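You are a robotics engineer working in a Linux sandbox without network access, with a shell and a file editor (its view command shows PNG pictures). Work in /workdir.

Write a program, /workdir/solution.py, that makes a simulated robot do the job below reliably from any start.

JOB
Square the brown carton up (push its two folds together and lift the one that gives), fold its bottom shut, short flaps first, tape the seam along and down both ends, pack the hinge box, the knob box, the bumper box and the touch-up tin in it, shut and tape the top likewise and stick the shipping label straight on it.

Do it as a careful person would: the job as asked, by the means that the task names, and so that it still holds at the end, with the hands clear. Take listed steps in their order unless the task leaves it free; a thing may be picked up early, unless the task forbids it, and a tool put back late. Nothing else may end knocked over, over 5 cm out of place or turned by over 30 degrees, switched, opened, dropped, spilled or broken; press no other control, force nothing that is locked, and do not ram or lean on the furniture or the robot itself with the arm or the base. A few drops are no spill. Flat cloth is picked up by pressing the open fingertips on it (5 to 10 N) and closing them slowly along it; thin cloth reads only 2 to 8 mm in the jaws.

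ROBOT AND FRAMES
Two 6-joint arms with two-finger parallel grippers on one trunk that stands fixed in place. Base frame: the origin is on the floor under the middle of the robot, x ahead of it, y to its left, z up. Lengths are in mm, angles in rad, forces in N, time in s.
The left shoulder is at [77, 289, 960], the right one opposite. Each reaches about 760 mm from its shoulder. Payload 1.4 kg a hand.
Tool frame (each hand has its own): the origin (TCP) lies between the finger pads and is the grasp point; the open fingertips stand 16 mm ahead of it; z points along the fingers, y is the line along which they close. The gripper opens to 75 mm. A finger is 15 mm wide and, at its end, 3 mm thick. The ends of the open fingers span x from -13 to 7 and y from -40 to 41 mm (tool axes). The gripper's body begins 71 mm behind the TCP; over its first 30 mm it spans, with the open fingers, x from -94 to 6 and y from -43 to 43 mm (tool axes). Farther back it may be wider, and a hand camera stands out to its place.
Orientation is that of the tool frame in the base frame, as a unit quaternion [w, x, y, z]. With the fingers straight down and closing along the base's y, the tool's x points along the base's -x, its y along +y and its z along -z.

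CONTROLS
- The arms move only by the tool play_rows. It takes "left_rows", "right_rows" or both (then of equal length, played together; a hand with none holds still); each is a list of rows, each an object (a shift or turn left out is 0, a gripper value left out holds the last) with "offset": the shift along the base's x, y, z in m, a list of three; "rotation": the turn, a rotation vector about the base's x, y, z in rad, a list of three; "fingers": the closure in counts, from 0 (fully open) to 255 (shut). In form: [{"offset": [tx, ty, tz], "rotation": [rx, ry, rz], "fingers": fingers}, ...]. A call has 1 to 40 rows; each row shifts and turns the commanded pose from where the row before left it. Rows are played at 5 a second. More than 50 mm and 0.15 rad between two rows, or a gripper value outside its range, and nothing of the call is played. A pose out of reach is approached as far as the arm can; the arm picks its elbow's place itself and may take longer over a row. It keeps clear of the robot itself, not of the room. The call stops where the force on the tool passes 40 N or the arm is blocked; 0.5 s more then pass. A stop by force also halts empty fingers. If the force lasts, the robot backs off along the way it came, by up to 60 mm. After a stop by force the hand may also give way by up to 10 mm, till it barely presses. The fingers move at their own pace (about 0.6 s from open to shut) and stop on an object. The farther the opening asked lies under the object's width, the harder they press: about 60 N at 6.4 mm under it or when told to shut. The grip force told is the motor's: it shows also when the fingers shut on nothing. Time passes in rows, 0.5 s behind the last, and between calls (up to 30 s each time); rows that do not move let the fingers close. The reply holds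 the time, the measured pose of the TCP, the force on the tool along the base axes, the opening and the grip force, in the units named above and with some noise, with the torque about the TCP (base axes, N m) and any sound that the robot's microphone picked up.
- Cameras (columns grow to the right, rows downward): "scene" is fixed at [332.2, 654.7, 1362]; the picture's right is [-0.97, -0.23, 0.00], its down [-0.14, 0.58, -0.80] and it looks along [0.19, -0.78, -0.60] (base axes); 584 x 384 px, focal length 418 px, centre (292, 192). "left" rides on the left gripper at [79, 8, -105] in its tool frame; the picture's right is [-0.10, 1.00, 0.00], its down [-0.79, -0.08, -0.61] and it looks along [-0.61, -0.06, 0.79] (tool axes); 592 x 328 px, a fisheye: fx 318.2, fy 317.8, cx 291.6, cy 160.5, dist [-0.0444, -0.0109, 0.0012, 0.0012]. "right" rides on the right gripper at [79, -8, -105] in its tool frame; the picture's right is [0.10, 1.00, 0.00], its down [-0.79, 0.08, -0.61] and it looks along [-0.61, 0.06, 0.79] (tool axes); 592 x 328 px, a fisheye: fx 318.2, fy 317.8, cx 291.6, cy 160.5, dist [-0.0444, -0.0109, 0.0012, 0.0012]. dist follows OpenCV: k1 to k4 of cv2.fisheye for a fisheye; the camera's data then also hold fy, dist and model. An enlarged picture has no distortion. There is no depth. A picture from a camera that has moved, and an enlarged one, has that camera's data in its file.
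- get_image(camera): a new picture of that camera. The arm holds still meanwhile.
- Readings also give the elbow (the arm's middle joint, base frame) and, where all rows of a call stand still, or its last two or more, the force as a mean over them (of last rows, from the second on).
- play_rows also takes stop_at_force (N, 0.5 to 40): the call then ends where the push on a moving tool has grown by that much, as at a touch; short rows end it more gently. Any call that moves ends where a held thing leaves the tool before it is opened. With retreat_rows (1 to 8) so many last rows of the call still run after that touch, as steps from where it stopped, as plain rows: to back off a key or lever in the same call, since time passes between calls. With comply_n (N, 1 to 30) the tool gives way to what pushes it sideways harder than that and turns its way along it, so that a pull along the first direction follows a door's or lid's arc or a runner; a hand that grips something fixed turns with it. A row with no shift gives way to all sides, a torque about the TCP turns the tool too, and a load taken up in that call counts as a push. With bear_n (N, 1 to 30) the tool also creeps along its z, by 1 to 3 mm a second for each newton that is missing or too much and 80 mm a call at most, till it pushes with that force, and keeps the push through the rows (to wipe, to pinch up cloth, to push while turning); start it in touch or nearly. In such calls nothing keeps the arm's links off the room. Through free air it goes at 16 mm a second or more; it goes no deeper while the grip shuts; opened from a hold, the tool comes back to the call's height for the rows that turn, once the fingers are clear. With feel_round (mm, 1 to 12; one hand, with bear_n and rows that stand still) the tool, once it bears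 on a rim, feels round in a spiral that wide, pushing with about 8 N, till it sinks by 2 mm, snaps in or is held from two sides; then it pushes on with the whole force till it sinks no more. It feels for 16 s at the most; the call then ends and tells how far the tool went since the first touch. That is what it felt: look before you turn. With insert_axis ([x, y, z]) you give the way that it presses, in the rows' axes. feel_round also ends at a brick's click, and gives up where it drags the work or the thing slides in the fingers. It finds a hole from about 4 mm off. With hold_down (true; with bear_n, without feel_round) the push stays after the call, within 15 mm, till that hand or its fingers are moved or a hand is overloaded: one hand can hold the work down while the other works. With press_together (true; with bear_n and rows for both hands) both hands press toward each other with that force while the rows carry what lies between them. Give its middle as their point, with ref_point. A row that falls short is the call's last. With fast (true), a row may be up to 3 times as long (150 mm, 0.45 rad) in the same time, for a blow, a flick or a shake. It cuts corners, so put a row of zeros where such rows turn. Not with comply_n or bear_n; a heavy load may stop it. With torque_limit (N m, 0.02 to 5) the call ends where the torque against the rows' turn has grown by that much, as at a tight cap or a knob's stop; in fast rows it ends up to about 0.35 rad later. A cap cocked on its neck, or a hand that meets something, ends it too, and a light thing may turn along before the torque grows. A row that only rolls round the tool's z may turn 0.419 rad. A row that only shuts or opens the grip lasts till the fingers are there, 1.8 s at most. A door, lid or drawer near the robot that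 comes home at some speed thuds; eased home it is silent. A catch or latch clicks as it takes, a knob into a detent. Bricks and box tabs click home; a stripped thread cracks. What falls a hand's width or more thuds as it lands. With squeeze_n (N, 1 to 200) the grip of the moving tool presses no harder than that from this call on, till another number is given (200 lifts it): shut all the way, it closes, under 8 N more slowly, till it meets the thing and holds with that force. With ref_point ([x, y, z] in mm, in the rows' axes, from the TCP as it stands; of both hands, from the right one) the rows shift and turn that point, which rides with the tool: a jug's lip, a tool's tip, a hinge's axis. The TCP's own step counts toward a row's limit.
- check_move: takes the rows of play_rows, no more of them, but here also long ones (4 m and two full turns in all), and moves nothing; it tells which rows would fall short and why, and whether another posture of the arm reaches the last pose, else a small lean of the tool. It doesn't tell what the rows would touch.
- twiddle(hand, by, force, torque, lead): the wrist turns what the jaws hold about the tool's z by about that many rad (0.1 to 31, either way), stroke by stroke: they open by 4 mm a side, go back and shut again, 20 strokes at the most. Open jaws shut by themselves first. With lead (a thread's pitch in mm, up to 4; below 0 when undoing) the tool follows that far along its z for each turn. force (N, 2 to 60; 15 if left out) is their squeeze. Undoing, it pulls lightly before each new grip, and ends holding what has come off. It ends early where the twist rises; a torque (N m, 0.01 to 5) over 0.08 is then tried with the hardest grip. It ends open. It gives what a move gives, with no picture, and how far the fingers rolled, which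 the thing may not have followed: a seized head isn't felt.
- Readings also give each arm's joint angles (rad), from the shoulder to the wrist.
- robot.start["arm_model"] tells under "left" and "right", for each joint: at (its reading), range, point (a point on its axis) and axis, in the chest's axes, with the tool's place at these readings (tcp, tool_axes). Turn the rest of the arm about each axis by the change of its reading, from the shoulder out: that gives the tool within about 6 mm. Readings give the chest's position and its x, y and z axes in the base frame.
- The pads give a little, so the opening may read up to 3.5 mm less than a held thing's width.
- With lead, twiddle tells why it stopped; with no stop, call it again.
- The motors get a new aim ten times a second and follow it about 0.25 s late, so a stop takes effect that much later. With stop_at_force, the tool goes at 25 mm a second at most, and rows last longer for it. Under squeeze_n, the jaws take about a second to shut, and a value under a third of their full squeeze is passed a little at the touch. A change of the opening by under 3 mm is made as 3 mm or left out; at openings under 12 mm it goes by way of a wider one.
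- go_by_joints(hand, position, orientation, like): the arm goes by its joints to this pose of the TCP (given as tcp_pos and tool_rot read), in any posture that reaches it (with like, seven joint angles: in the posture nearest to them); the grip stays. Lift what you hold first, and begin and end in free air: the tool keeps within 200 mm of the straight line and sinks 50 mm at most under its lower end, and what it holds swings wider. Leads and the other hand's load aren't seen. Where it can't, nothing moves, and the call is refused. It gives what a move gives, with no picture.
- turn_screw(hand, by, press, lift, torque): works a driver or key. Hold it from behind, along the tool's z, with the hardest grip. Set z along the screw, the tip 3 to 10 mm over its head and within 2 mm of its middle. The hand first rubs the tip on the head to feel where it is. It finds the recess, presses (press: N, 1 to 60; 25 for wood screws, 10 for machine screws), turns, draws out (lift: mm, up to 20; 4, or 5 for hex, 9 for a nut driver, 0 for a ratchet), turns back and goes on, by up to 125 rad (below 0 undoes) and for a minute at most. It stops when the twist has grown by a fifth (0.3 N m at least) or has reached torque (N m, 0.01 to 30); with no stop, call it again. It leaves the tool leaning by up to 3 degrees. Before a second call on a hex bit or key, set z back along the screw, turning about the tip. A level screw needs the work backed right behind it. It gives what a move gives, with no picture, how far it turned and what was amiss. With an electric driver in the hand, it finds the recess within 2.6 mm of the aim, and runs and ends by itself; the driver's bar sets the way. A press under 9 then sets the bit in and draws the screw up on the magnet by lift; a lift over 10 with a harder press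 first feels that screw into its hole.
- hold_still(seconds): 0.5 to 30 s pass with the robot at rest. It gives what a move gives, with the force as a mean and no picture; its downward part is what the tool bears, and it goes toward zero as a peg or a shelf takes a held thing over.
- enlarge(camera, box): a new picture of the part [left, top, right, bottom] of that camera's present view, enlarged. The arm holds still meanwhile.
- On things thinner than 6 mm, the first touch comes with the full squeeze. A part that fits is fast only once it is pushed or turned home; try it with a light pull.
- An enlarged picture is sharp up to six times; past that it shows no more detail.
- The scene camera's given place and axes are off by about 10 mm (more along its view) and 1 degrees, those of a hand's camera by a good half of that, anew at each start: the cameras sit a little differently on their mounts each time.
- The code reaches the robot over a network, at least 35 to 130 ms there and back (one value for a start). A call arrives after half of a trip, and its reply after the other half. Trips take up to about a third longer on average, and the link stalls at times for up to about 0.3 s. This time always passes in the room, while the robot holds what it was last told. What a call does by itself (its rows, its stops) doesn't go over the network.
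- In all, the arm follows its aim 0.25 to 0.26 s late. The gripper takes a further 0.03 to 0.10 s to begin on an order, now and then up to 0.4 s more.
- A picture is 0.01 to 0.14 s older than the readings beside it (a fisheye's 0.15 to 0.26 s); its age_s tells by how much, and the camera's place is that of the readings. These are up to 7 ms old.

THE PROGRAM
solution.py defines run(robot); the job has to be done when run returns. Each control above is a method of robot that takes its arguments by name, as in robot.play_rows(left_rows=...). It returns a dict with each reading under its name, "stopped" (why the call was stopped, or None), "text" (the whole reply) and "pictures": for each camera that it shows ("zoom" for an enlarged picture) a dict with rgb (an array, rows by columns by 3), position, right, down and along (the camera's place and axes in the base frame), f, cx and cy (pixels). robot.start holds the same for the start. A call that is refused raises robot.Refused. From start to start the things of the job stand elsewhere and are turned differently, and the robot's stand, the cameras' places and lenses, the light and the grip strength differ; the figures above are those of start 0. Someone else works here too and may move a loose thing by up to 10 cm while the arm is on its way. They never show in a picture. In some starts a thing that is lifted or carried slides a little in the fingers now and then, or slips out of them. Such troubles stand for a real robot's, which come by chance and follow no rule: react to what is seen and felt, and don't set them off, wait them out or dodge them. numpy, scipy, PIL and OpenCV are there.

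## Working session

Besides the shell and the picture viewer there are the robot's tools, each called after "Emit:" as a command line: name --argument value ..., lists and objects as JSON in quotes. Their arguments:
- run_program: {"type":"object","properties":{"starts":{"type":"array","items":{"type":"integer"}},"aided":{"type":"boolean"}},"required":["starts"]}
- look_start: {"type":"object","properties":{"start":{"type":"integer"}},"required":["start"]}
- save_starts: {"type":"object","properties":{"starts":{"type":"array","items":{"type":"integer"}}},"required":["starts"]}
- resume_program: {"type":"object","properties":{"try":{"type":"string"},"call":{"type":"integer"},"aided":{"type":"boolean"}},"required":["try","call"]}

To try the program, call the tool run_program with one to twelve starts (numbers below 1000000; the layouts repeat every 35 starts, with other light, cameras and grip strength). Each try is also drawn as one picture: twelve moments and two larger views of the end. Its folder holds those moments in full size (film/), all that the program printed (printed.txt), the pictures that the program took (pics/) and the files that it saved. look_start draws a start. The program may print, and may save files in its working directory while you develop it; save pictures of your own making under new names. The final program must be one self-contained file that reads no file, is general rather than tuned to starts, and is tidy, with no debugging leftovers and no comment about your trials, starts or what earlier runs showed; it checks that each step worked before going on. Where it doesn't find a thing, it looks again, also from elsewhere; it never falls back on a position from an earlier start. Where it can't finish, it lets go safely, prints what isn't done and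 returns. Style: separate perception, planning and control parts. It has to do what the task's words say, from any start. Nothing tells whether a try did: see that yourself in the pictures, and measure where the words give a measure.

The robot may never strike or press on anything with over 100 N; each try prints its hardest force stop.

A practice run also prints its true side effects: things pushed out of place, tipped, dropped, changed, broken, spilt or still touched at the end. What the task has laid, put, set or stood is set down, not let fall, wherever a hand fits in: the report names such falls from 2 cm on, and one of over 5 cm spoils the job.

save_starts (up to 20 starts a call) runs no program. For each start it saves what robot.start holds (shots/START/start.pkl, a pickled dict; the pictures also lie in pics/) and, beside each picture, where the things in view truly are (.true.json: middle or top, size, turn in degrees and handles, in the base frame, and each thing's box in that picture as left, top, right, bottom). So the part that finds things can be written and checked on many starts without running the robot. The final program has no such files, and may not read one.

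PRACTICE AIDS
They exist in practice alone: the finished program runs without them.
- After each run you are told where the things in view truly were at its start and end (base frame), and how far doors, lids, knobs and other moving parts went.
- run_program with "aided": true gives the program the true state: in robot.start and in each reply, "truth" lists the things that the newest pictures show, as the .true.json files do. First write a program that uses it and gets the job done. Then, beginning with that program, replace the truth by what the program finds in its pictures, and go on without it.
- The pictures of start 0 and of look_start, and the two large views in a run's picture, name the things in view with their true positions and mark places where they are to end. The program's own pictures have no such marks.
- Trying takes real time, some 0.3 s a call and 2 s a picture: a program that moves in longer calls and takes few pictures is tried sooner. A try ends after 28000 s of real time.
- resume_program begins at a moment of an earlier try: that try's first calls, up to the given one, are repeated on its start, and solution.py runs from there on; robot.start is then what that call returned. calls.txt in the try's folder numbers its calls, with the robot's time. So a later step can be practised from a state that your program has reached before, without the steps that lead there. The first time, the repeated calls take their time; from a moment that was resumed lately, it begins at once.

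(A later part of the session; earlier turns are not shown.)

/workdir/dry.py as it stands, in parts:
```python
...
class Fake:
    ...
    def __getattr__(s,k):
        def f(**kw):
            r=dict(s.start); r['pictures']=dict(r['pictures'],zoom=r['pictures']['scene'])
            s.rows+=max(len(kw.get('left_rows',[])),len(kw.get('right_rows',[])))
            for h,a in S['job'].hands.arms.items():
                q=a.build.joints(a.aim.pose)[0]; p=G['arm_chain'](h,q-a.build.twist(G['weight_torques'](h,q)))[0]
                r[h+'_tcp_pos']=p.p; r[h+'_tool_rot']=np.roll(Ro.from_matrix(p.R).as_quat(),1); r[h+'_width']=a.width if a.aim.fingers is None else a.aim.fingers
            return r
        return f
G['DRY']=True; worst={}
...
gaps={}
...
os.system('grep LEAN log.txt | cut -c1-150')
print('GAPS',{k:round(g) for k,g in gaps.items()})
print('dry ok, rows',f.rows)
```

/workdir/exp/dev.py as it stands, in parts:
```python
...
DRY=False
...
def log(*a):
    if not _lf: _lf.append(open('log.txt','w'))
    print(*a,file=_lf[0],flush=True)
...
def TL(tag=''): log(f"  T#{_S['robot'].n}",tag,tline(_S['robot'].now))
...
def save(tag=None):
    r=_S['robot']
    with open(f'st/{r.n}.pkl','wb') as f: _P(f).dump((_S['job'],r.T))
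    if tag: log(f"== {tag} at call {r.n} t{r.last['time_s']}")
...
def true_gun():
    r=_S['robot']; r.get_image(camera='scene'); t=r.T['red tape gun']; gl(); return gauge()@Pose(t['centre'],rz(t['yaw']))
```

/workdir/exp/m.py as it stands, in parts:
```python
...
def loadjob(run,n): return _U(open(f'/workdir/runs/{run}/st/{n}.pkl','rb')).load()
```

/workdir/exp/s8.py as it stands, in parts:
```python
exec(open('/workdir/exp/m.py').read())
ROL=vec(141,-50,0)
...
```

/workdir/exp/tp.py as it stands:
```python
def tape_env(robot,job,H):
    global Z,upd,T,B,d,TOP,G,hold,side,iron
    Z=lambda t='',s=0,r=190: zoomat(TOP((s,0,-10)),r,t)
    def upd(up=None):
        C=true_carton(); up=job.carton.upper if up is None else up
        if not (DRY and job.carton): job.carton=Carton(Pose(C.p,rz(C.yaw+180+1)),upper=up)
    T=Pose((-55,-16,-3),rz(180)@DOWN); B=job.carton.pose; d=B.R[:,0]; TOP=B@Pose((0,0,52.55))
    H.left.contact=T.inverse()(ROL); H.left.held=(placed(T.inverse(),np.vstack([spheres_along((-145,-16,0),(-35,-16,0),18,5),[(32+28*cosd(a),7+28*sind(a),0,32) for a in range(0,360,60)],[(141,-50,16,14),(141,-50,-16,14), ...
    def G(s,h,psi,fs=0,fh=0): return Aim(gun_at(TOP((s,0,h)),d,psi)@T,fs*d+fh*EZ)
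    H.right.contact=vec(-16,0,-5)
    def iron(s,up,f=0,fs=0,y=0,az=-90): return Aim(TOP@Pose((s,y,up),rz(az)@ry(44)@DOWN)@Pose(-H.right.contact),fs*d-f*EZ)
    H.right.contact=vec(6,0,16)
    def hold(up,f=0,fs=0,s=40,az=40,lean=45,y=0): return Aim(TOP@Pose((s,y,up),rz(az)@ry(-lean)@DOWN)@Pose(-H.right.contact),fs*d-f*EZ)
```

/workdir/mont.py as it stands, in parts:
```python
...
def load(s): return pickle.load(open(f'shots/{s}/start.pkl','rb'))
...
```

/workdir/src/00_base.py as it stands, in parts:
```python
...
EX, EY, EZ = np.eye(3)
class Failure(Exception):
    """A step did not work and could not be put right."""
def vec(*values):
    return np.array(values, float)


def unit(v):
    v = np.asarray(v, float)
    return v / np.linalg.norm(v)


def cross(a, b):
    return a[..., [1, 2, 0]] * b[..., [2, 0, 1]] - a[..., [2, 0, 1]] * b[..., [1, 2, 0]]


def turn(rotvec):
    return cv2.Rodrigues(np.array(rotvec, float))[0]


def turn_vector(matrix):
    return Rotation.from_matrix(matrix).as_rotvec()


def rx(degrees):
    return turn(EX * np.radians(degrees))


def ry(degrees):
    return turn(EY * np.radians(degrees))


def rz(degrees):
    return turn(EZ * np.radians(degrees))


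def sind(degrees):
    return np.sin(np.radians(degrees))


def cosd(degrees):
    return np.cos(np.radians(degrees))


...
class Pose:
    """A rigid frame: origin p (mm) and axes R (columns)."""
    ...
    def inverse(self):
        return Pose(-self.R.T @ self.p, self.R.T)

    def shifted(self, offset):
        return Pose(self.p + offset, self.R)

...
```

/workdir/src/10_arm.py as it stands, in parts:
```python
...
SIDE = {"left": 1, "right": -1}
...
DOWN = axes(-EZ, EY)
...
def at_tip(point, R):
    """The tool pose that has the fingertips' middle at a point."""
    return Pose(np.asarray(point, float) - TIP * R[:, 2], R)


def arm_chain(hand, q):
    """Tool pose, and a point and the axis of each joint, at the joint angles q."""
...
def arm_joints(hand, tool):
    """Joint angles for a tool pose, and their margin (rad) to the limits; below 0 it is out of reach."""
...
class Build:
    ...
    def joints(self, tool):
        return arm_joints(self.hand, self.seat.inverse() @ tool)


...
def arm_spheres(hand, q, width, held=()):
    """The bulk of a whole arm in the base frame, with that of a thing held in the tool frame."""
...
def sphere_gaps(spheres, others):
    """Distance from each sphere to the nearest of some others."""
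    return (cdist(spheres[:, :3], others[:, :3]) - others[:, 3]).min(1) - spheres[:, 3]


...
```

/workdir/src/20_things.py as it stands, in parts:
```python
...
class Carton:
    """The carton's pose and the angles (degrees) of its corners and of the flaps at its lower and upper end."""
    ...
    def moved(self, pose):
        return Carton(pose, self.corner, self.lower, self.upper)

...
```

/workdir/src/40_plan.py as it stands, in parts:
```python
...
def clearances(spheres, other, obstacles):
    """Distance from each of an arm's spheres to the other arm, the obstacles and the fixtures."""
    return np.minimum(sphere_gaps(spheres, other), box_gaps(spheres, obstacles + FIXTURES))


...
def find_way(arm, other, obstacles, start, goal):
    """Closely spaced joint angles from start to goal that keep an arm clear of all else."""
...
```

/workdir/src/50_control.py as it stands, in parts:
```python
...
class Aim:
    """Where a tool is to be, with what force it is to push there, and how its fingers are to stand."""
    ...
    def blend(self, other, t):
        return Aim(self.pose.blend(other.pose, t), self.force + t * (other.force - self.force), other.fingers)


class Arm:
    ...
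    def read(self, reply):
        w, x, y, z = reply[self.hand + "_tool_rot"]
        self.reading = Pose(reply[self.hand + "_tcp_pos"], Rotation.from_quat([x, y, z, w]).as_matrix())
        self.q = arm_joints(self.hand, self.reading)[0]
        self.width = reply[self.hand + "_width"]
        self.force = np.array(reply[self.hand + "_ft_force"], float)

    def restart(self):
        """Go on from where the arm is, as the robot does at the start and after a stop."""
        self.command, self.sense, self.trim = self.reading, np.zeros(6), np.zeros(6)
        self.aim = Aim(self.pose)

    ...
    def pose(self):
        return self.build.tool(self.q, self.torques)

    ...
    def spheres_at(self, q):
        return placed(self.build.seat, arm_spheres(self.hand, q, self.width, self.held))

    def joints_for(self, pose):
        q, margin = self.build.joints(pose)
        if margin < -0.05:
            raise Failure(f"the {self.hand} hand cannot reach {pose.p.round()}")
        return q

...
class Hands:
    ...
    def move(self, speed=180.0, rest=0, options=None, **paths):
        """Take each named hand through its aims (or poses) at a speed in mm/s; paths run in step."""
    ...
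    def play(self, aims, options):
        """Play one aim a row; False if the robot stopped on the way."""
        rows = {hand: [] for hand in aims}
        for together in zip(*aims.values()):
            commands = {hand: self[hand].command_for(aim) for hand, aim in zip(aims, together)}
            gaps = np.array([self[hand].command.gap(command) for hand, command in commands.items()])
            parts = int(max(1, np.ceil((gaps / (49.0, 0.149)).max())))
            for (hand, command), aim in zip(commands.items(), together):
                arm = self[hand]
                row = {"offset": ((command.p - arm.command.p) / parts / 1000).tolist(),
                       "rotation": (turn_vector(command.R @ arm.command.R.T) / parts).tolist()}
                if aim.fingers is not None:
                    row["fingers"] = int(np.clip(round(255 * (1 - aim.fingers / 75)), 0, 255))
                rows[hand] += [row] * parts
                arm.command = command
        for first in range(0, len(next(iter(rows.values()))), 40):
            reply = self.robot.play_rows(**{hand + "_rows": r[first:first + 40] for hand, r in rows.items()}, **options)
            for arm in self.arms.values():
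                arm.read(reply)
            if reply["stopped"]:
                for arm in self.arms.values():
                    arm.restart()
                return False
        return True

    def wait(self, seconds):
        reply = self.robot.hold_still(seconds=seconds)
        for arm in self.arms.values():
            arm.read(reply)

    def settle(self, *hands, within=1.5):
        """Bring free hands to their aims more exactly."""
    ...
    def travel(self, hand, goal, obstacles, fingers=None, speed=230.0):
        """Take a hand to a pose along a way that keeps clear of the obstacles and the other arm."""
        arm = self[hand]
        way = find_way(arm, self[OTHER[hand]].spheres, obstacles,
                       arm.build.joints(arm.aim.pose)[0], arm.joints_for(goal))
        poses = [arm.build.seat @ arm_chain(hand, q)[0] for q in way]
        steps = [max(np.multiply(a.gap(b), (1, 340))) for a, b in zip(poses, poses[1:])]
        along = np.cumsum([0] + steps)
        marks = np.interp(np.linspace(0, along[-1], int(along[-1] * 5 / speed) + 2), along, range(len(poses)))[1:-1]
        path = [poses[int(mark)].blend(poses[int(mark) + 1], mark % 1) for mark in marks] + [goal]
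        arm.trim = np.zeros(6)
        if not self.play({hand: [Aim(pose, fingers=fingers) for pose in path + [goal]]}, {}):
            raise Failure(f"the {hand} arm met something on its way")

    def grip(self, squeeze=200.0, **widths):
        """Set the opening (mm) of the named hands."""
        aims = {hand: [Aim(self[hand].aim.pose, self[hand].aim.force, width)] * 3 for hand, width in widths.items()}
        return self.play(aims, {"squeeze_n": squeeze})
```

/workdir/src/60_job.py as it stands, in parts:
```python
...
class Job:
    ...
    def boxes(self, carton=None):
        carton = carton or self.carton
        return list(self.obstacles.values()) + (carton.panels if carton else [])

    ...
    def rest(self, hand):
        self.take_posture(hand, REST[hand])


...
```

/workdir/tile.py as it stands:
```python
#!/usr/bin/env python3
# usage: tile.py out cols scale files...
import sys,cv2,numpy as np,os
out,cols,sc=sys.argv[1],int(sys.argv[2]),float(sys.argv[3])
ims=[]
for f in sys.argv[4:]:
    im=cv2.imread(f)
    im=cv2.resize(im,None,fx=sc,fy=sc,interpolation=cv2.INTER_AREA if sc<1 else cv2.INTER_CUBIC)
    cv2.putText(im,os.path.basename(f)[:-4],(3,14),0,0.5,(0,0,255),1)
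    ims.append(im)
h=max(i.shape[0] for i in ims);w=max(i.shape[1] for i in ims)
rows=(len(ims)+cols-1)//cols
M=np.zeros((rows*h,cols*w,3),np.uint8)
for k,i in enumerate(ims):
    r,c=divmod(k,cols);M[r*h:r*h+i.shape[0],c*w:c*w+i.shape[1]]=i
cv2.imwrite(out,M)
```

```bash
cd /workdir && { cat exp/tp.py; cat <<'E'
def main(robot,job,H):
    rnd=np.random.default_rng(1); out=[]; t0=time.time()
    def row(a,b): return {"offset":((b.p-a.p)/1000).tolist(),"rotation":turn_vector(b.R@a.R.T).tolist()}
    def sp(h,p): q,m=arm_joints(h,p); return arm_spheres(h,q,H[h].width,H[h].held),m
    while len(out)<(2 if DRY else 260) and time.time()-t0<400:
        job.carton=Carton(Pose((420,rnd.uniform(-50,100),900),rz(rnd.uniform(10,60)))); tape_env(robot,job,H)
        Lp=G(rnd.uniform(-140,100),12,rnd.uniform(40,92)).pose; SL,m=sp('left',Lp)
        Rp=at_tip(TOP((rnd.uniform(-120,120),rnd.uniform(-80,30),rnd.uniform(0,120))),turn(rnd.normal(size=3)*0.4)@rz(rnd.uniform(30,110))@ry(-rnd.uniform(20,80))@DOWN)
        SR,m2=sp('right',Rp)
        if min(m,m2)<0.15 or not -25<sphere_gaps(SL,SR).min()<-10: continue
        u=unit(rnd.normal(size=3)+(0.3,-1.5,0)); far=Rp.shifted(u*108); ok=all(sp('right',Rp.shifted(u*k))[1]>0.15 for k in (36,72,108))
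        if not ok or sphere_gaps(SL,sp('right',far)[0]).min()<55: continue
        rows=dict(left_rows=[row(H.left.command,Lp)]+[{}]*38,right_rows=[row(H.right.command,far.shifted((0,-100,0))),row(far.shifted((0,-100,0)),far)]+[{"offset":(-u*0.003).tolist()}]*37)
        try: r=robot._r.check_move(**rows)['text']
        except robot.Refused as e: r='REF '+str(e)
        out.append((Lp.p,Lp.R,far.p,far.R,u,r)); pickle.dump(out,open('probe.pkl','wb'))
    for o in out[:3]: log(o[-1][:900])
    log(len(out),time.time()-t0)
E
} > exp/e25.py; ./mk e25 039_start8 197
```

```text
GAPS {}
dry ok, rows 78
```

Emit:
resume_program --try "039_start8" --call 197

```text
start 8: the program ran to its end; ended at 432 s after 260 calls; force stops 0; side effects: parcel gun is still touched; picture: runs/041_start8/film.png
truly, at the start (base frame, mm): brown carton middle [425.0, 155.0, 742.0], turned -90.0 degrees; hinge box middle [325.0, -199.0, 762.0], turned -158.0 degrees; brown carton inside top [380.0, 155.0, 828.0], turned -90.0 degrees; knob box middle [343.0, -383.0, 765.0], turned -12.0 degrees; bumper box middle [368.0, -297.0, 754.0], turned 104.0 degrees; touch-up tin middle [454.0, -314.0, 758.0], turned -143.0 degrees; shipping label middle [615.0, -260.0, 815.0], turned -90.0 degrees; brown carton front bottom flap middle [331.0, 155.0, 742.0], turned to 0.0 degrees (shut 90.0, open 0.0); brown carton left bottom flap middle [335.0, 190.0, 749.0], turned to 0.0 degrees (shut 90.0, open 0.0); brown carton back bottom flap middle [331.0, -15.0, 752.0], turned to 0.0 degrees (shut 90.0, open 0.0); brown carton left wall middle [425.0, 190.0, 749.0], turned to 2.0 degrees (shut 90.0, open 0.0); brown carton back wall middle [425.0, -15.0, 752.0], turned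 to 178.0 degrees (shut 90.0, open 0.0); brown carton front top flap middle [519.0, 155.0, 742.0], turned to 0.0 degrees (shut 90.0, open 0.0); brown carton left top flap middle [515.0, 190.0, 749.0], turned to 0.0 degrees (shut 90.0, open 0.0); brown carton back top flap middle [519.0, -15.0, 752.0], turned to 0.0 degrees (shut 90.0, open 0.0); red tape gun middle [444.0, 402.0, 769.0], turned 5.0 degrees
truly, at the end (base frame, mm): brown carton middle [356.0, 89.0, 876.0], turned -135.0 degrees; hinge box middle [325.0, -199.0, 762.0], turned -158.0 degrees; brown carton inside top [417.0, 28.0, 921.0], turned -135.0 degrees; knob box middle [343.0, -383.0, 765.0], turned -12.0 degrees; bumper box middle [368.0, -297.0, 754.0], turned 104.0 degrees; touch-up tin middle [454.0, -314.0, 758.0], turned -143.0 degrees; shipping label middle [615.0, -260.0, 815.0], turned -90.0 degrees; red tape gun middle [383.0, 415.0, 902.0], turned -57.0 degrees; brown carton right wall middle [334.0, -57.0, 876.0], turned to 91.9 degrees (shut 90.0, open 0.0); brown carton right bottom flap middle [363.0, -25.0, 920.0], turned to 94.9 degrees (shut 90.0, open 0.0); green profile block middle [370.0, -500.0, 761.0], turned -90.0 degrees; brown carton left wall middle [505.0, 117.0, 876.0], turned to 91.9 degrees (shut 90.0, open 0.0); orange profile block middle [320.0, -558.0, 761.0], turned -90.0 degrees; brown carton front top flap middle [356.0, 88.0, 783.0], turned to 1.1 degrees (shut 90.0, open 0.0); brown carton right top flap middle [334.0, -57.0, 787.0], turned to -0.0 degrees (shut 90.0, open 0.0); brown carton back bottom flap middle [459.0, -5.0, 953.0], turned to 53.1 degrees (shut 90.0, open 0.0)
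truly, parts that move: brown carton front bottom flap turns from 90 (shut) to 0 (open) degrees: 0 at the start, 0 to 0 on the way, 0 at the end; brown carton left bottom flap turns from 90 (shut) to 0 (open) degrees: 0 at the start, 0 to 0 on the way, 0 at the end; brown carton back bottom flap turns from 90 (shut) to 0 (open) degrees: 0 at the start, 0 to 53.1 on the way, 53.1 at the end; brown carton left wall turns from 90 (shut) to 0 (open) degrees: 2 at the start, 2 to 91.9 on the way, 91.9 at the end; brown carton back wall turns from 90 (shut) to 0 (open) degrees: 178 at the start, 178 to 178 on the way, 178 at the end; brown carton front top flap turns from 90 (shut) to 0 (open) degrees: 0 at the start, 0 to 1.1 on the way, 1.1 at the end; brown carton left top flap turns from 90 (shut) to 0 (open) degrees: 0 at the start, 0 to 0 on the way, 0 at the end; brown carton back top flap turns from 90 (shut) to 0 (open) degrees: 0 at the start, 0 to 0 on the way, 0 at the end
```

```bash
cd /workdir && W=950 ./last . 3 0.7
```

```text
runs/041_start8/
right hand would fall short: row 1 (row 1: joint 4 at its end (1 is at the shoulder); short by 13.0 mm and 0.105 rad; another posture of the arm reaches the last pose)
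every row is in reach
every row is in reach
260 197.11289715766907
```

```bash
cd /workdir && cat > exp/s9.py <<'E'
exec(open('/workdir/exp/m.py').read())
import re,collections
out=pickle.load(open('runs/041_start8/probe.pkl','rb'))
print(collections.Counter(re.sub(r'[\d.]+','N',o[-1])[:140] for o in out).most_common(12))
print([o[-1] for o in out if 'other arm' in o[-1]][:4])
E
python3 exp/s9.py
```

```text
[('every row is in reach', 227), ('left hand would fall short: row N, N, N, N, N, N, N, N, N, N, N, N, N, N, N, N, N, N, N, N, N, N, N, N, N, N, N, N, N, N, N, N, N, N, N, N, ', 13), ('right hand would fall short: row N (row N: joint N at its end (N is at the shoulder); short by N mm and N rad; another posture of the arm re', 11), ('right hand would fall short: row N (row N: joint N, N at its end (N is at the shoulder); short by N mm and N rad; another posture of the arm', 2), ('right hand would fall short: row N, N, N, N, N, N, N, N, N, N (row N: the arm would meet the other arm; short by N mm and N rad; another pos', 2), ('right hand would fall short: row N, N, N, N, N, N, N, N, N, N, N (row N: the arm would meet the other arm; short by N mm and N rad; another ', 1), ("right hand would fall short: row N (row N: the arm can't take that pose from this posture; short by N mm and N rad; another posture of the a", 1), ("right hand would fall short: row N, N, N, N, N, N, N, N, N, N (row N: the arm would meet the robot's body; short by N mm and N rad; another ", 1), ('right hand would fall short: row N, N, N, N, N, N, N, N (row N: the arm would meet the other arm; short by N mm and N rad; another posture o', 1), ('right hand would fall short: row N, N (row N: the arm would meet the other arm; short by N mm and N rad; another posture of the arm reaches ', 1)]
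['right hand would fall short: row 29, 30, 31, 32, 33, 34, 35, 36, 37, 38, 39 (row 29: the arm would meet the other arm; short by 6.0 mm and 0.0 rad; another posture of the arm reaches the last pose)', 'right hand would fall short: row 30, 31, 32, 33, 34, 35, 36, 37, 38, 39 (row 30: the arm would meet the other arm; short by 4.0 mm and 0.0 rad; another posture of the arm reaches the last pose)', 'right hand would fall short: row 32, 33, 34, 35, 36, 37, 38, 39 (row 32: the arm would meet the other arm; short by 3.0 mm and 0.0 rad; another posture of the arm reaches the last pose)', 'right hand would fall short: row 30, 31, 32, 33, 34, 35, 36, 37, 38, 39 (row 30: the arm would meet the other arm; short by 5.0 mm and 0.0 rad; another posture of the arm reaches the last pose)']
```

```bash
cd /workdir && python3 - <<'E'
import pickle,re
out=pickle.load(open('runs/041_start8/probe.pkl','rb'))
for o in out:
    if o[-1].startswith('left') : print(o[0].round(),re.search(r'\((.*?);',o[-1])[1])
s=open('exp/e25.py').read()
s=s.replace("""        job.carton=Carton(Pose((420,rnd.uniform(-50,100),900),rz(rnd.uniform(10,60)))); tape_env(robot,job,H)
        Lp=G(rnd.uniform(-140,100),12,rnd.uniform(40,92)).pose; SL,m=sp('left',Lp)
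""","""        if len(out)//90!=cur:
            cur=len(out)//90; job.travel('left',[G(-175,-45,92),G(-60,100,88),G(20,100,45)][cur].pose); H.wait(1); Lp=H.left.reading; SL,m=sp('left',Lp)
""").replace("out=[];","out=[]; cur=-1; tape_env(robot,job,H);").replace("left_rows=[row(H.left.command,Lp)]+[{}]*38,","").replace("260","270").replace("rnd.uniform(-120,120),rnd.uniform(-80,30),rnd.uniform(0,120)","rnd.uniform(-220,150),rnd.uniform(-80,30),rnd.uniform(-50,200)")
open('exp/e25.py','w').write(s)
E
./mk e25 039_start8 197
```

```text
[ 350.   38. 1163.] row 1: joint 6 at its end (1 is at the shoulder)
[ 406.   60. 1163.] row 1: joint 4, 6 at its end (1 is at the shoulder)
[ 382.   61. 1162.] row 1: joint 4, 6 at its end (1 is at the shoulder)
[ 350.   26. 1161.] row 1: joint 6 at its end (1 is at the shoulder)
[ 284.  -21. 1163.] row 1: joint 6 at its end (1 is at the shoulder)
[ 391.   26. 1159.] row 1: joint 6 at its end (1 is at the shoulder)
[ 264.  -21. 1161.] row 1: joint 6 at its end (1 is at the shoulder)
[ 377.   62. 1160.] row 1: joint 4, 6 at its end (1 is at the shoulder)
[ 362.   47. 1163.] row 1: joint 6 at its end (1 is at the shoulder)
[ 455.  -35. 1162.] row 1: joint 6 at its end (1 is at the shoulder)
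[ 365.    9. 1163.] row 1: joint 6 at its end (1 is at the shoulder)
[ 318.   42. 1160.] row 1: joint 4, 6 at its end (1 is at the shoulder)
[ 322.   58. 1163.] row 1: joint 4, 6 at its end (1 is at the shoulder)
GAPS {}
dry ok, rows 109
```

Emit:
resume_program --try "039_start8" --call 197

```text
start 8: the program ran to its end; ended at 451 s after 276 calls; force stops 0; side effects: parcel gun is still touched; picture: runs/042_start8/film.png
truly, at the start (base frame, mm): brown carton middle [425.0, 155.0, 742.0], turned -90.0 degrees; hinge box middle [325.0, -199.0, 762.0], turned -158.0 degrees; brown carton inside top [380.0, 155.0, 828.0], turned -90.0 degrees; knob box middle [343.0, -383.0, 765.0], turned -12.0 degrees; bumper box middle [368.0, -297.0, 754.0], turned 104.0 degrees; touch-up tin middle [454.0, -314.0, 758.0], turned -143.0 degrees; shipping label middle [615.0, -260.0, 815.0], turned -90.0 degrees; brown carton front bottom flap middle [331.0, 155.0, 742.0], turned to 0.0 degrees (shut 90.0, open 0.0); brown carton left bottom flap middle [335.0, 190.0, 749.0], turned to 0.0 degrees (shut 90.0, open 0.0); brown carton back bottom flap middle [331.0, -15.0, 752.0], turned to 0.0 degrees (shut 90.0, open 0.0); brown carton left wall middle [425.0, 190.0, 749.0], turned to 2.0 degrees (shut 90.0, open 0.0); brown carton back wall middle [425.0, -15.0, 752.0], turned to 178.0 degrees (shut 90.0, open 0.0); brown carton front top flap middle [519.0, 155.0, 742.0], turned to 0.0 degrees (shut 90.0, open 0.0); brown carton left top flap middle [515.0, 190.0, 749.0], turned to 0.0 degrees (shut 90.0, open 0.0); brown carton back top flap middle [519.0, -15.0, 752.0], turned to 0.0 degrees (shut 90.0, open 0.0); red tape gun middle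 [444.0, 402.0, 769.0], turned 5.0 degrees
truly, at the end (base frame, mm): brown carton middle [356.0, 89.0, 876.0], turned -135.0 degrees; hinge box middle [325.0, -199.0, 762.0], turned -158.0 degrees; brown carton inside top [417.0, 28.0, 921.0], turned -135.0 degrees; knob box middle [343.0, -383.0, 765.0], turned -12.0 degrees; bumper box middle [368.0, -297.0, 754.0], turned 104.0 degrees; touch-up tin middle [454.0, -314.0, 758.0], turned -143.0 degrees; shipping label middle [615.0, -260.0, 815.0], turned -90.0 degrees; red tape gun middle [480.0, 93.0, 1155.0], turned -136.0 degrees; brown carton left bottom flap middle [476.0, 85.0, 920.0], turned to 94.7 degrees (shut 90.0, open 0.0); brown carton back bottom flap middle [459.0, -5.0, 953.0], turned to 53.1 degrees (shut 90.0, open 0.0); brown carton front bottom flap middle [380.0, 65.0, 953.0], turned to 53.1 degrees (shut 90.0, open 0.0); brown carton left wall middle [505.0, 117.0, 876.0], turned to 91.9 degrees (shut 90.0, open 0.0); brown carton right wall middle [334.0, -57.0, 876.0], turned to 91.9 degrees (shut 90.0, open 0.0); brown carton right bottom flap middle [363.0, -25.0, 920.0], turned to 94.9 degrees (shut 90.0, open 0.0); brown carton back wall middle [483.0, -29.0, 876.0], turned to 88.1 degrees (shut 90.0, open 0.0); green profile block middle [370.0, -500.0, 761.0], turned -90.0 degrees
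truly, parts that move: brown carton front bottom flap turns from 90 (shut) to 0 (open) degrees: 0 at the start, 0 to 53.1 on the way, 53.1 at the end; brown carton left bottom flap turns from 90 (shut) to 0 (open) degrees: 0 at the start, 0 to 94.7 on the way, 94.7 at the end; brown carton back bottom flap turns from 90 (shut) to 0 (open) degrees: 0 at the start, 0 to 53.1 on the way, 53.1 at the end; brown carton left wall turns from 90 (shut) to 0 (open) degrees: 2 at the start, 2 to 91.9 on the way, 91.9 at the end; brown carton back wall turns from 90 (shut) to 0 (open) degrees: 178 at the start, 88.1 to 178 on the way, 88.1 at the end; brown carton front top flap turns from 90 (shut) to 0 (open) degrees: 0 at the start, 0 to 1.1 on the way, 1.1 at the end; brown carton left top flap turns from 90 (shut) to 0 (open) degrees: 0 at the start, 0 to 0 on the way, 0 at the end; brown carton back top flap turns from 90 (shut) to 0 (open) degrees: 0 at the start, 0 to 0 on the way, 0 at the end
```

```bash
cd /workdir && cat > exp/s9.py <<'E'
exec(open('/workdir/exp/m.py').read())
import re,collections
ROL=vec(141,-50,0)
out=pickle.load(open('runs/042_start8/probe.pkl','rb'))
job,_=loadjob('040_start8',206); H=job.hands
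names=['mot']*3+['stick']*5+['cam']+(['fing']*10+['body']*5)*2
nR=names+['kn']*2+['wr']*3+['fore']*7+['up']*6; nL=names+['hdl']*5+['roll']*6+['rlr']*3+['kn']*2+['wr']*3+['fore']*7+['up']*6
res=collections.defaultdict(list)
for Lp,LR,fp,fR,u,r in out:
    m=re.search(r'\(row (\d+): the arm would meet the other arm; short by ([\d.]+)',r)
    if m and int(m[1])>2: dist=(int(m[1])-2)*3-float(m[2]); tag=''
    elif r.startswith('every'): dist=111; tag='<'
    else: continue
    S=arm_spheres('right',arm_joints('right',Pose(fp-u*dist,fR))[0],75); l=arm_spheres('left',arm_joints('left',Pose(Lp,LR))[0],22,H.left.held)
    D=cdist(S[:,:3],l[:,:3])-l[:,3]-S[:,3:]; i,j=np.unravel_index(D.argmin(),D.shape); res[nL[j],nR[i]].append((round(D.min()),tag))
for k in sorted(res): print(k,' '.join(t+str(v) for v,t in sorted(res[k])))
E
python3 exp/s9.py
```

```text
('cam', 'kn') -17
('hdl', 'body') <-23 <-19 <-14 <-13 <-12
('hdl', 'cam') <-23 <-20 <-19 <-18 <-17 <-12
('hdl', 'fing') <-23 <-23 <-22 <-20 <-19 <-18 <-18 <-17 <-16 <-15 <-14 <-14 <-14
('hdl', 'fore') 0 5
('hdl', 'mot') <-26 <-23 <-14
('hdl', 'stick') <-22 <-15 <-14
('hdl', 'wr') <-24 <-18 -14 1 3 9 10 10 14
('rlr', 'body') <-25 <-24 <-23 <-22 <-21 <-20 <-20 <-20 <-19 <-17 <-17 <-17 <-16 <-16 <-15 <-15 <-15 <-15 <-15 <-14 <-14 <-14 <-13 <-11 <-11
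('rlr', 'cam') <-24 <-17 <-14 7 13
('rlr', 'fing') <-27 <-26 <-26 <-25 <-25 <-24 <-24 <-24 <-24 <-23 <-23 <-23 <-22 <-21 <-21 <-21 <-20 <-20 <-19 <-19 <-19 <-18 <-18 <-18 <-18 <-18 <-18 <-17 <-17 <-17 <-16 <-16 <-16 <-16 <-16 <-16 <-15 <-15 <-15 <-15 <-14 <-14 <-14 <-14 <-14 <-13 <-12 <-12 <-11 <-10
('rlr', 'kn') <-23 <-18 <-18 <-15
('rlr', 'mot') <-15
('rlr', 'wr') <-17 <-16
('roll', 'body') <-28 <-27 <-25 <-25 <-24 <-22 <-21 <-20 <-20 -18 <-18 <-16 <-15 <-15 <-14 <-14
('roll', 'cam') <-26 <-24 <-20 <-18 <-16
('roll', 'fing') <-28 <-26 <-26 <-26 <-25 <-25 <-25 <-25 <-25 <-24 <-24 <-24 <-24 <-23 <-22 <-22 <-21 <-21 <-21 <-20 <-20 <-20 <-20 <-19 <-19 <-19 <-18 <-18 <-18 <-17 <-17 <-17 <-17 <-17 <-17 <-17 <-16 <-16 <-16 <-16 <-16 <-16 <-16 <-15 <-15 <-15 <-15 <-14 <-14 <-14 <-14 <-14 <-13 <-13 <-13 <-12 <-11 <-11
('roll', 'fore') <-15 <-13
('roll', 'kn') <-28 <-26 <-25 <-24 <-22 <-20 <-20 <-19 <-18 <-18 <-18 <-17 <-16 <-14 <-14 <-14 <-14 <-13 <-12
('roll', 'stick') -15
('roll', 'wr') <-25 <-25 <-23 <-23 <-23 <-17 <-14 <-14 <-14 -9
```

```bash
cd /workdir && cat > exp/s9.py <<'E'
exec(open('/workdir/exp/m.py').read())
import re,collections
out=pickle.load(open('runs/042_start8/probe.pkl','rb'))
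names=['mot']*3+['stick']*5+['cam']+(['fing']*10+['body']*5)*2
nR=names+['kn']*2+['wr']*3+['fore']*7+['up']*6
res=collections.defaultdict(list)
def segs(h,q):
    t,P,_=arm_chain(h,q); return [np.linspace(a,b,30) for a,b in ((P[1],P[2]),(P[2],P[3]),(P[3],P[4]),(P[4],t.p))]
def rep(ql,qr,tag,wl=22):
    S=arm_spheres('right',qr,75); l=arm_spheres('left',ql,wl)
    D=cdist(S[:,:3],l[:,:3])-l[:,3]-S[:,3:]; i,j=np.unravel_index(D.argmin(),D.shape); res[nR[j],nR[i]].append((round(D.min()),tag))
    if tag!='<': print(tag,nR[j],nR[i],round(D.min()),[[round(cdist(a,b).min()) for b in segs('right',qr)] for a in segs('left',ql)[2:]])
for Lp,LR,fp,fR,u,r in out:
    m=re.search(r'\(row (\d+): the arm would meet the other arm; short by ([\d.]+)',r)
    if m and int(m[1])>2: dist=(int(m[1])-2)*3-float(m[2]); tag=''
    elif r.startswith('every'): dist=111; tag='<'
    else: continue
    rep(arm_joints('left',Pose(Lp,LR))[0],arm_joints('right',Pose(fp-u*dist,fR))[0],tag)
for n in (207,209,211,213):
    job,_=loadjob('040_start8',n); H=job.hands; rep(H.left.q,H.right.q,'*')
for k in sorted(res): print(k,' '.join(t+str(v) for v,t in sorted(res[k]) if t!='<' or v<=sorted(res[k])[min(2,len(res[k])-1)][0]))
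E
python3 exp/s9.py
```

```text
 fing wr 20 [[283, 228, 237, 261], [235, 78, 76, 95]]
 fing mot 21 [[300, 219, 219, 229], [254, 97, 73, 73]]
 fing mot 0 [[320, 217, 213, 215], [270, 109, 56, 52]]
 fing wr 24 [[258, 213, 234, 273], [203, 73, 86, 141]]
 fing wr 24 [[278, 222, 232, 261], [229, 81, 81, 108]]
 fing mot 28 [[292, 222, 224, 233], [246, 97, 81, 81]]
 fing wr 19 [[295, 229, 232, 250], [249, 81, 71, 79]]
 fing wr 20 [[296, 231, 233, 244], [250, 82, 75, 82]]
 fing wr 36 [[303, 222, 222, 240], [257, 95, 92, 105]]
 fing wr 18 [[265, 218, 236, 268], [213, 72, 79, 117]]
 fing cam 30 [[288, 180, 175, 178], [244, 128, 115, 117]]
 fing wr 23 [[282, 225, 233, 263], [234, 80, 80, 116]]
 fing fore -3 [[262, 214, 232, 263], [209, 54, 62, 109]]
 fing fore 6 [[256, 216, 239, 279], [200, 55, 71, 131]]
 cam kn -17 [[350, 185, 185, 221], [318, 147, 147, 188]]
* fing up 60 [[249, 247, 331, 356], [128, 103, 205, 232]]
* fing up 59 [[242, 240, 323, 347], [126, 100, 201, 227]]
* fing up 59 [[242, 239, 323, 347], [126, 100, 201, 227]]
* fing up 59 [[242, 239, 322, 347], [126, 99, 201, 227]]
('body', 'body') <39
('body', 'kn') <47
('cam', 'body') <45 <69 <86
('cam', 'fing') <29 <37 <50
('cam', 'kn') -17 <29 <37
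('cam', 'wr') <117
('fing', 'body') <-14 <-6 <-5
('fing', 'cam') <-20 <-13 <-9 30
('fing', 'fing') <-18 <-12 <-9
('fing', 'fore') -3 6 <34
('fing', 'kn') <17 <19 <23
('fing', 'mot') 0 <15 21 <21 28
('fing', 'stick') <-13 <-1 <20
('fing', 'up') *59 *59 *59 *60
('fing', 'wr') <-21 <7 18 19 20 20 23 24 24 36
```

```bash
cd /workdir
python3 - <<'E'
s=open('src/50_control.py').read()
s=s.replace('''            if reply["stopped"]:
                for arm in self.arms.values():
                    arm.restart()
                return False
''','''            if "out of reach" in reply["text"]:
                raise Failure("an arm fell short of its way")
            if reply["stopped"]:
                for arm in self.arms.values():
                    arm.restart()
                return False
''')
open('src/50_control.py','w').write(s)
s=open('dry.py').read()
s=s.replace("    return r\nG['Arm'].command_for=c","""    def segs(a):
        t,P,_=G['arm_chain'](a.hand,G['arm_joints'](a.hand,r if a is self else a.command)[0]); return [np.linspace(a,b,12) for a,b in ((P[1],P[2]),(P[2],P[3]),(P[3],P[4]),(P[4],t.p))]
    A,B=map(segs,H.arms.values()); g=min(G['cdist'](x[3],y[i]).min()-m for x,y in ((A,B),(B,A)) for i,m in ((0,100),(1,85),(2,85)))
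    if g<15: guard[k]=min(round(g),guard.get(k,99))
    return r
guard={}
G['Arm'].command_for=c""").replace("print('GAPS',{k:round(g) for k,g in gaps.items()})","print('GAPS',{k:round(g) for k,g in gaps.items()},'GUARD',guard)")
open('dry.py','w').write(s)
E
{ cat exp/tp.py; cat <<'E'
def main(robot,job,H):
    tape_env(robot,job,H); H.left.held=()
    for h in SIDE: H[h].contact=vec(3,0,16)
    B0=job.carton.pose; B1=Pose((417,25,B0.p[2]),rz(29))
    def cl(h,B,out,f=0,up=25):
        s=SIDE[h]; return Aim(B@Pose((0,s*(91+out),up),rx(-s*27)@ry(-25 if s<0 else 0)@DOWN)@Pose(-H[h].contact),-s*f*B.R[:,1])
    for h in SIDE: job.travel(h,cl(h,B0,25).pose,0)
    H.settle('left','right'); H.move(**{h:[cl(h,B0,0),cl(h,B0,0,4)] for h in SIDE},speed=40)
    H.move(**{h:[cl(h,B0.blend(B1,t),0,4) for t in (.5,1)]+[cl(h,B1,0),cl(h,B1,25)] for h in SIDE},speed=50); upd()
    if DRY: job.carton=job.carton.moved(B1)
    save('yawed'); job.rest('right')
    Gn=true_gun(); N=Pose((-75,-16,-3),DOWN)
    job.travel('left',(Gn@N).shifted((0,0,90)),60); H.settle('left'); H.move(left=Gn@N,speed=80); H.grip(left=0); H.left.load=(N.inverse()([10,0,0]),4.0)
    G2=Pose((330,450,769),rz(-55))@Pose((50,16,0))
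    H.move(left=[(Gn.blend(G2,t)@N).shifted((0,0,25)) for t in np.linspace(0,1,5)],speed=100)
    H.move(left=G2@N,speed=50); H.left.load=(vec(0,0,0),0); H.grip(left=60); H.move(left=(G2@N).shifted((0,0,90)))
    Gn=G2 if DRY else true_gun(); save('parked')
    job.travel('left',(Gn@T).shifted((0,0,90)),60); H.settle('left'); H.move(left=Gn@T,speed=80); H.settle('left'); H.grip(left=0); H.left.load=(T.inverse()([10,0,0]),4.0)
    H.move(left=(Gn@T).shifted((0,0,130)),speed=100); save('gun')
    tape_env(robot,job,H)
    h1=lambda up,f=0,fs=0,az=62,lean=56: hold(up,f,fs,40,az,lean)
    job.travel('right',h1(75,az=45).pose,75); H.settle('right',within=3); H.move(right=[h1(48,az=45),h1(15,9,az=52),h1(0,13),h1(0,14)],speed=50,rest=1); Z(); save('held')
    job.travel('left',G(-170,-45,92).pose)
    Y=lambda: Z(s=-100,r=110)
    H.move(left=[G(-142,-45,90)],speed=50); H.settle('left'); Y(); save('ready')
    H.move(left=G(-135.7,-45,90,5),right=h1(0,14,-4),speed=30,rest=2); Y()
    H.move(left=G(-135.7,-25,90,5,1),speed=30,rest=2); TL()
    H.move(left=G(-135.7,-4,90,5,1),speed=30,rest=2); Y()
    H.move(left=[G(-122-13.7*cosd(a),-2+13.7*sind(a),90,5*cosd(a)+2*sind(a),cosd(a)-7*sind(a)) for a in (0,30,60,90)],right=h1(0,14,-2),speed=30,rest=2); Y()
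    H.move(left=G(-55,12,88,2,-8),speed=40,rest=2); Y(); save('begun')
E
} > exp/e26.py; ./mk e26 039_start8 167
```

```text
TIGHT (169, 'right') 0.03 0.35 1.12 0.49 1.32 0.97 -0.29 [504. -49. 915.]
TIGHT (171, 'right') 0.03 0.35 1.12 0.49 1.32 0.97 -0.29 [504. -49. 915.]
TIGHT (172, 'right') 0.03 0.35 1.12 0.49 1.32 0.97 -0.29 [504. -49. 915.]
TIGHT (173, 'right') 0.03 0.35 1.12 0.49 1.32 0.97 -0.29 [504. -49. 915.]
TIGHT (174, 'right') 0.05 0.36 1.08 0.57 1.27 0.97 -0.27 [499. -45. 915.]
GAPS {} GUARD {}
dry ok, rows 261
```

```bash
cd /workdir && sed -i 's/ry(-25 if s<0 else 0)/ry(-38 if s<0 else 0)/' exp/e26.py && ./mk e26 039_start8 167
```

```text
GAPS {} GUARD {}
dry ok, rows 258
```

Emit:
resume_program --try "039_start8" --call 167 --aided true

```text
start 8: the program ran to its end; ended at 428 s after 38 calls; force stops 0; side effects: parcel back bottom is still touched; parcel front bottom is still touched; parcel gun is still touched; parcel gun does not stay where it was left; picture: runs/043_start8/film.png
truly, at the start (base frame, mm): brown carton middle [425.0, 155.0, 742.0], turned -90.0 degrees; hinge box middle [325.0, -199.0, 762.0], turned -158.0 degrees; brown carton inside top [380.0, 155.0, 828.0], turned -90.0 degrees; knob box middle [343.0, -383.0, 765.0], turned -12.0 degrees; bumper box middle [368.0, -297.0, 754.0], turned 104.0 degrees; touch-up tin middle [454.0, -314.0, 758.0], turned -143.0 degrees; shipping label middle [615.0, -260.0, 815.0], turned -90.0 degrees; brown carton front bottom flap middle [331.0, 155.0, 742.0], turned to 0.0 degrees (shut 90.0, open 0.0); brown carton left bottom flap middle [335.0, 190.0, 749.0], turned to 0.0 degrees (shut 90.0, open 0.0); brown carton back bottom flap middle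 [331.0, -15.0, 752.0], turned to 0.0 degrees (shut 90.0, open 0.0); brown carton left wall middle [425.0, 190.0, 749.0], turned to 2.0 degrees (shut 90.0, open 0.0); brown carton back wall middle [425.0, -15.0, 752.0], turned to 178.0 degrees (shut 90.0, open 0.0); brown carton front top flap middle [519.0, 155.0, 742.0], turned to 0.0 degrees (shut 90.0, open 0.0); brown carton left top flap middle [515.0, 190.0, 749.0], turned to 0.0 degrees (shut 90.0, open 0.0); brown carton back top flap middle [519.0, -15.0, 752.0], turned to 0.0 degrees (shut 90.0, open 0.0); red tape gun middle [444.0, 402.0, 769.0], turned 5.0 degrees
truly, at the end (base frame, mm): brown carton middle [376.0, 90.0, 876.0], turned -151.0 degrees; hinge box middle [325.0, -199.0, 762.0], turned -158.0 degrees; brown carton inside top [418.0, 14.0, 921.0], turned -151.0 degrees; knob box middle [343.0, -383.0, 765.0], turned -12.0 degrees; bumper box middle [368.0, -297.0, 754.0], turned 104.0 degrees; touch-up tin middle [454.0, -314.0, 758.0], turned -143.0 degrees; shipping label middle [615.0, -260.0, 815.0], turned -90.0 degrees; brown carton left bottom flap middle [490.0, 52.0, 920.0], turned to 94.6 degrees (shut 90.0, open 0.0); brown carton back bottom flap middle [444.0, -21.0, 929.0], turned to 88.1 degrees (shut 90.0, open 0.0); brown carton front bottom flap middle [397.0, 52.0, 929.0], turned to 88.0 degrees (shut 90.0, open 0.0); red tape gun middle [213.0, -87.0, 990.0], turned 94.0 degrees; brown carton left wall middle [527.0, 74.0, 876.0], turned to 92.1 degrees (shut 90.0, open 0.0); brown carton back wall middle [465.0, -59.0, 876.0], turned to 87.9 degrees (shut 90.0, open 0.0); brown carton right bottom flap middle [351.0, -21.0, 920.0], turned to 94.8 degrees (shut 90.0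, open 0.0); brown carton right wall middle [314.0, -43.0, 876.0], turned to 92.1 degrees (shut 90.0, open 0.0); brown carton left top flap middle [527.0, 74.0, 787.0], turned to -0.0 degrees (shut 90.0, open 0.0)
truly, parts that move: brown carton front bottom flap turns from 90 (shut) to 0 (open) degrees: 0 at the start, 0 to 90.4 on the way, 88 at the end; brown carton left bottom flap turns from 90 (shut) to 0 (open) degrees: 0 at the start, 0 to 94.7 on the way, 94.6 at the end; brown carton back bottom flap turns from 90 (shut) to 0 (open) degrees: 0 at the start, -0.4 to 90.4 on the way, 88.1 at the end; brown carton left wall turns from 90 (shut) to 0 (open) degrees: 2 at the start, 2 to 92.1 on the way, 92.1 at the end; brown carton back wall turns from 90 (shut) to 0 (open) degrees: 178 at the start, 87.9 to 178 on the way, 87.9 at the end; brown carton front top flap turns from 90 (shut) to 0 (open) degrees: 0 at the start, 0 to 1.1 on the way, 0.6 at the end; brown carton left top flap turns from 90 (shut) to 0 (open) degrees: 0 at the start, 0 to 0 on the way, -0 at the end; brown carton back top flap turns from 90 (shut) to 0 (open) degrees: 0 at the start, 0 to 0.9 on the way, 0.8 at the end
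```

```bash
cd /workdir && W=130 ./last . 3 0.7 | sed -n '/== gun/,$p'
```

```text
== gun at call 199 t410.9
#200 t414.2 r aim [ 452.3   45.5 1003.8] err [-1.2 -1.  -6.7] [-0.2  0.9  0.5] P [ 0.1 -0.2  0.4] w 75.1
#202 t416.3 r aim [ 452.3   45.5 1003.8] err [ 0.7 -0.5 -2.2] [0.  0.2 0.4] P [ 0.4  0.9 -0.6] w 75.1
#203 t419.7 r aim [452.3  45.5 928.8] err [2.  4.3 2. ] [1.2 0.1 0.3] P [ -0.1  -0.7 -14.6] w 75.1
  T#204  BBF=90 FBF=90 LBF=95 RBF=95 LTF=-0 BW=88 LW=92 RW=92 C=[376.0, 90.0, 876.0] yaw -151.0 tilt 90
== held at call 204 t419.7
  STOP 205 stopped in row 37 (left hand): the arm was blocked; the commanded pose is now the measured one
  TEXT 205 stopped in row 37 (left hand): the arm was blocked; the commanded pose is now the measured one
#205 t428.4 l aim [258.2 -43.8 856.3] err [0. 0. 0.] [0. 0. 0.] P [ 0.6  0.2 -4.1] w 21.8
ERROR Traceback (most recent call last):
  File "solution.py", line 1011, in run
    try: main(robot,job,job.hands)
         ~~~~^^^^^^^^^^^^^^^^^^^^^
  File "solution.py", line 1079, in main
    job.travel('left',G(-170,-45,92).pose)
    ~~~~~~~~~~^^^^^^^^^^^^^^^^^^^^^^^^^^^^
  File "solution.py", line 886, in travel
    self.hands.travel(hand, goal, self.boxes(), fingers, **options)
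    ~~~~~~~~~~~~~~~~~^^^^^^^^^^^^^^^^^^^^^^^^^^^^^^^^^^^^^^^^^^^^^^
  File "solution.py", line 848, in travel
    raise Failure(f"the {hand} arm met something on its way")
<run_path>.Failure: the left arm met something on its way
```

View /workdir/v/a.png

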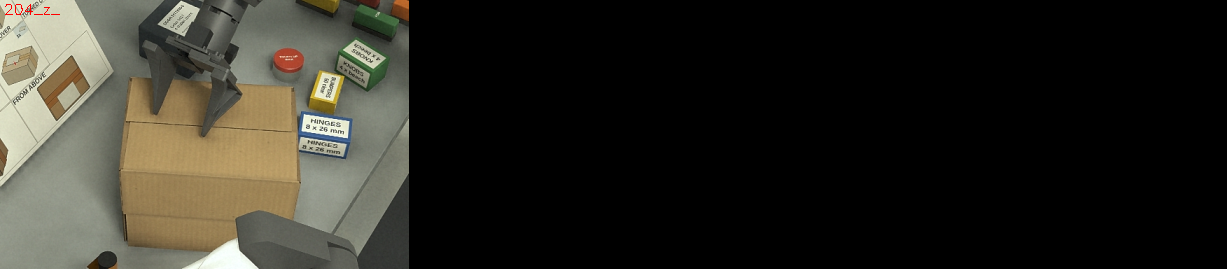

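```bash
cd /workdir && ls runs/043_start8/film; ./tile.py v/a.png 2 1 $(ls runs/043_start8/film/* | tail -4); cat > exp/t.py <<'E'
exec(open('/workdir/exp/m.py').read())
ROL=vec(141,-50,0)
def gun_at(P,d,psi):
    gx=-(cosd(psi)*d+sind(psi)*EZ); gy=-sind(psi)*d+cosd(psi)*EZ
    R=np.column_stack([gx,gy,np.cross(gx,gy)]); return Pose(P-R@ROL,R)
job,_=loadjob('043_start8',204); H=job.hands
exec(open('/workdir/exp/tp.py').read()); tape_env(None,job,H)
a=H.left; way=find_way(a,H.right.spheres,job.boxes(),a.build.joints(a.aim.pose)[0],a.joints_for(G(-170,-45,92).pose))
for q in way[::6]: print(q,(a.build.seat@arm_chain('left',q)[0])(a.contact).round(),clearances(a.spheres_at(q),H.right.spheres,job.boxes()).min().round())
job,_=loadjob('043_start8',205); print(job.hands.left.q)
E
python3 exp/t.py
```

```text
00_334s.png
01_358s.png
02_358s.png
03_374s.png
04_374s.png
05_377s.png
06_377s.png
07_393s.png
08_393s.png
09_414s.png
10_414s.png
11_428s.png
[-0.69  0.17  1.98  1.    1.59  1.48] [405. 275. 899.] 33.0
[-0.7  -0.01  1.95  1.07  1.6   1.47] [404. 279. 946.] 33.0
[-0.7  -0.19  1.92  1.13  1.61  1.46] [394. 277. 991.] 33.0
[-0.71 -0.37  1.88  1.19  1.62  1.45] [ 377.  269. 1032.] 33.0
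[-0.72 -0.55  1.85  1.26  1.63  1.44] [ 355.  255. 1068.] 33.0
[-0.57 -0.6   1.84  1.15  1.64  1.34] [ 344.  226. 1074.] 34.0
[-0.39 -0.63  1.83  1.01  1.66  1.23] [ 336.  198. 1077.] 34.0
[-0.21 -0.66  1.82  0.87  1.68  1.11] [ 330.  173. 1085.] 34.0
[-0.03 -0.69  1.82  0.73  1.7   1.  ] [ 324.  150. 1098.] 34.0
[ 0.15 -0.72  1.81  0.59  1.72  0.88] [ 319.  126. 1119.] 34.0
[ 0.32 -0.74  1.8   0.45  1.74  0.77] [ 311.  101. 1147.] 34.0
[ 0.5  -0.77  1.8   0.31  1.76  0.65] [ 299.   76. 1182.] 34.0
[ 0.68 -0.8   1.79  0.17  1.78  0.53] [ 280.   53. 1224.] 34.0
[ 0.86 -0.83  1.79  0.03  1.8   0.42] [ 256.   35. 1271.] 34.0
[ 0.99 -0.76  1.87 -0.12  1.8   0.31] [ 262.   -3. 1246.] 34.0
[ 1.07 -0.61  2.05 -0.27  1.79  0.21] [ 285.  -53. 1135.] 34.0
[ 1.15 -0.45  2.23 -0.42  1.79  0.1 ] [ 287.  -75. 1016.] 33.0
[ 1.22 -0.29  2.41 -0.57  1.78 -0.  ] [275. -67. 902.] 32.0
[ 1.26 -0.27  2.45 -0.59  1.75 -0.01]
```

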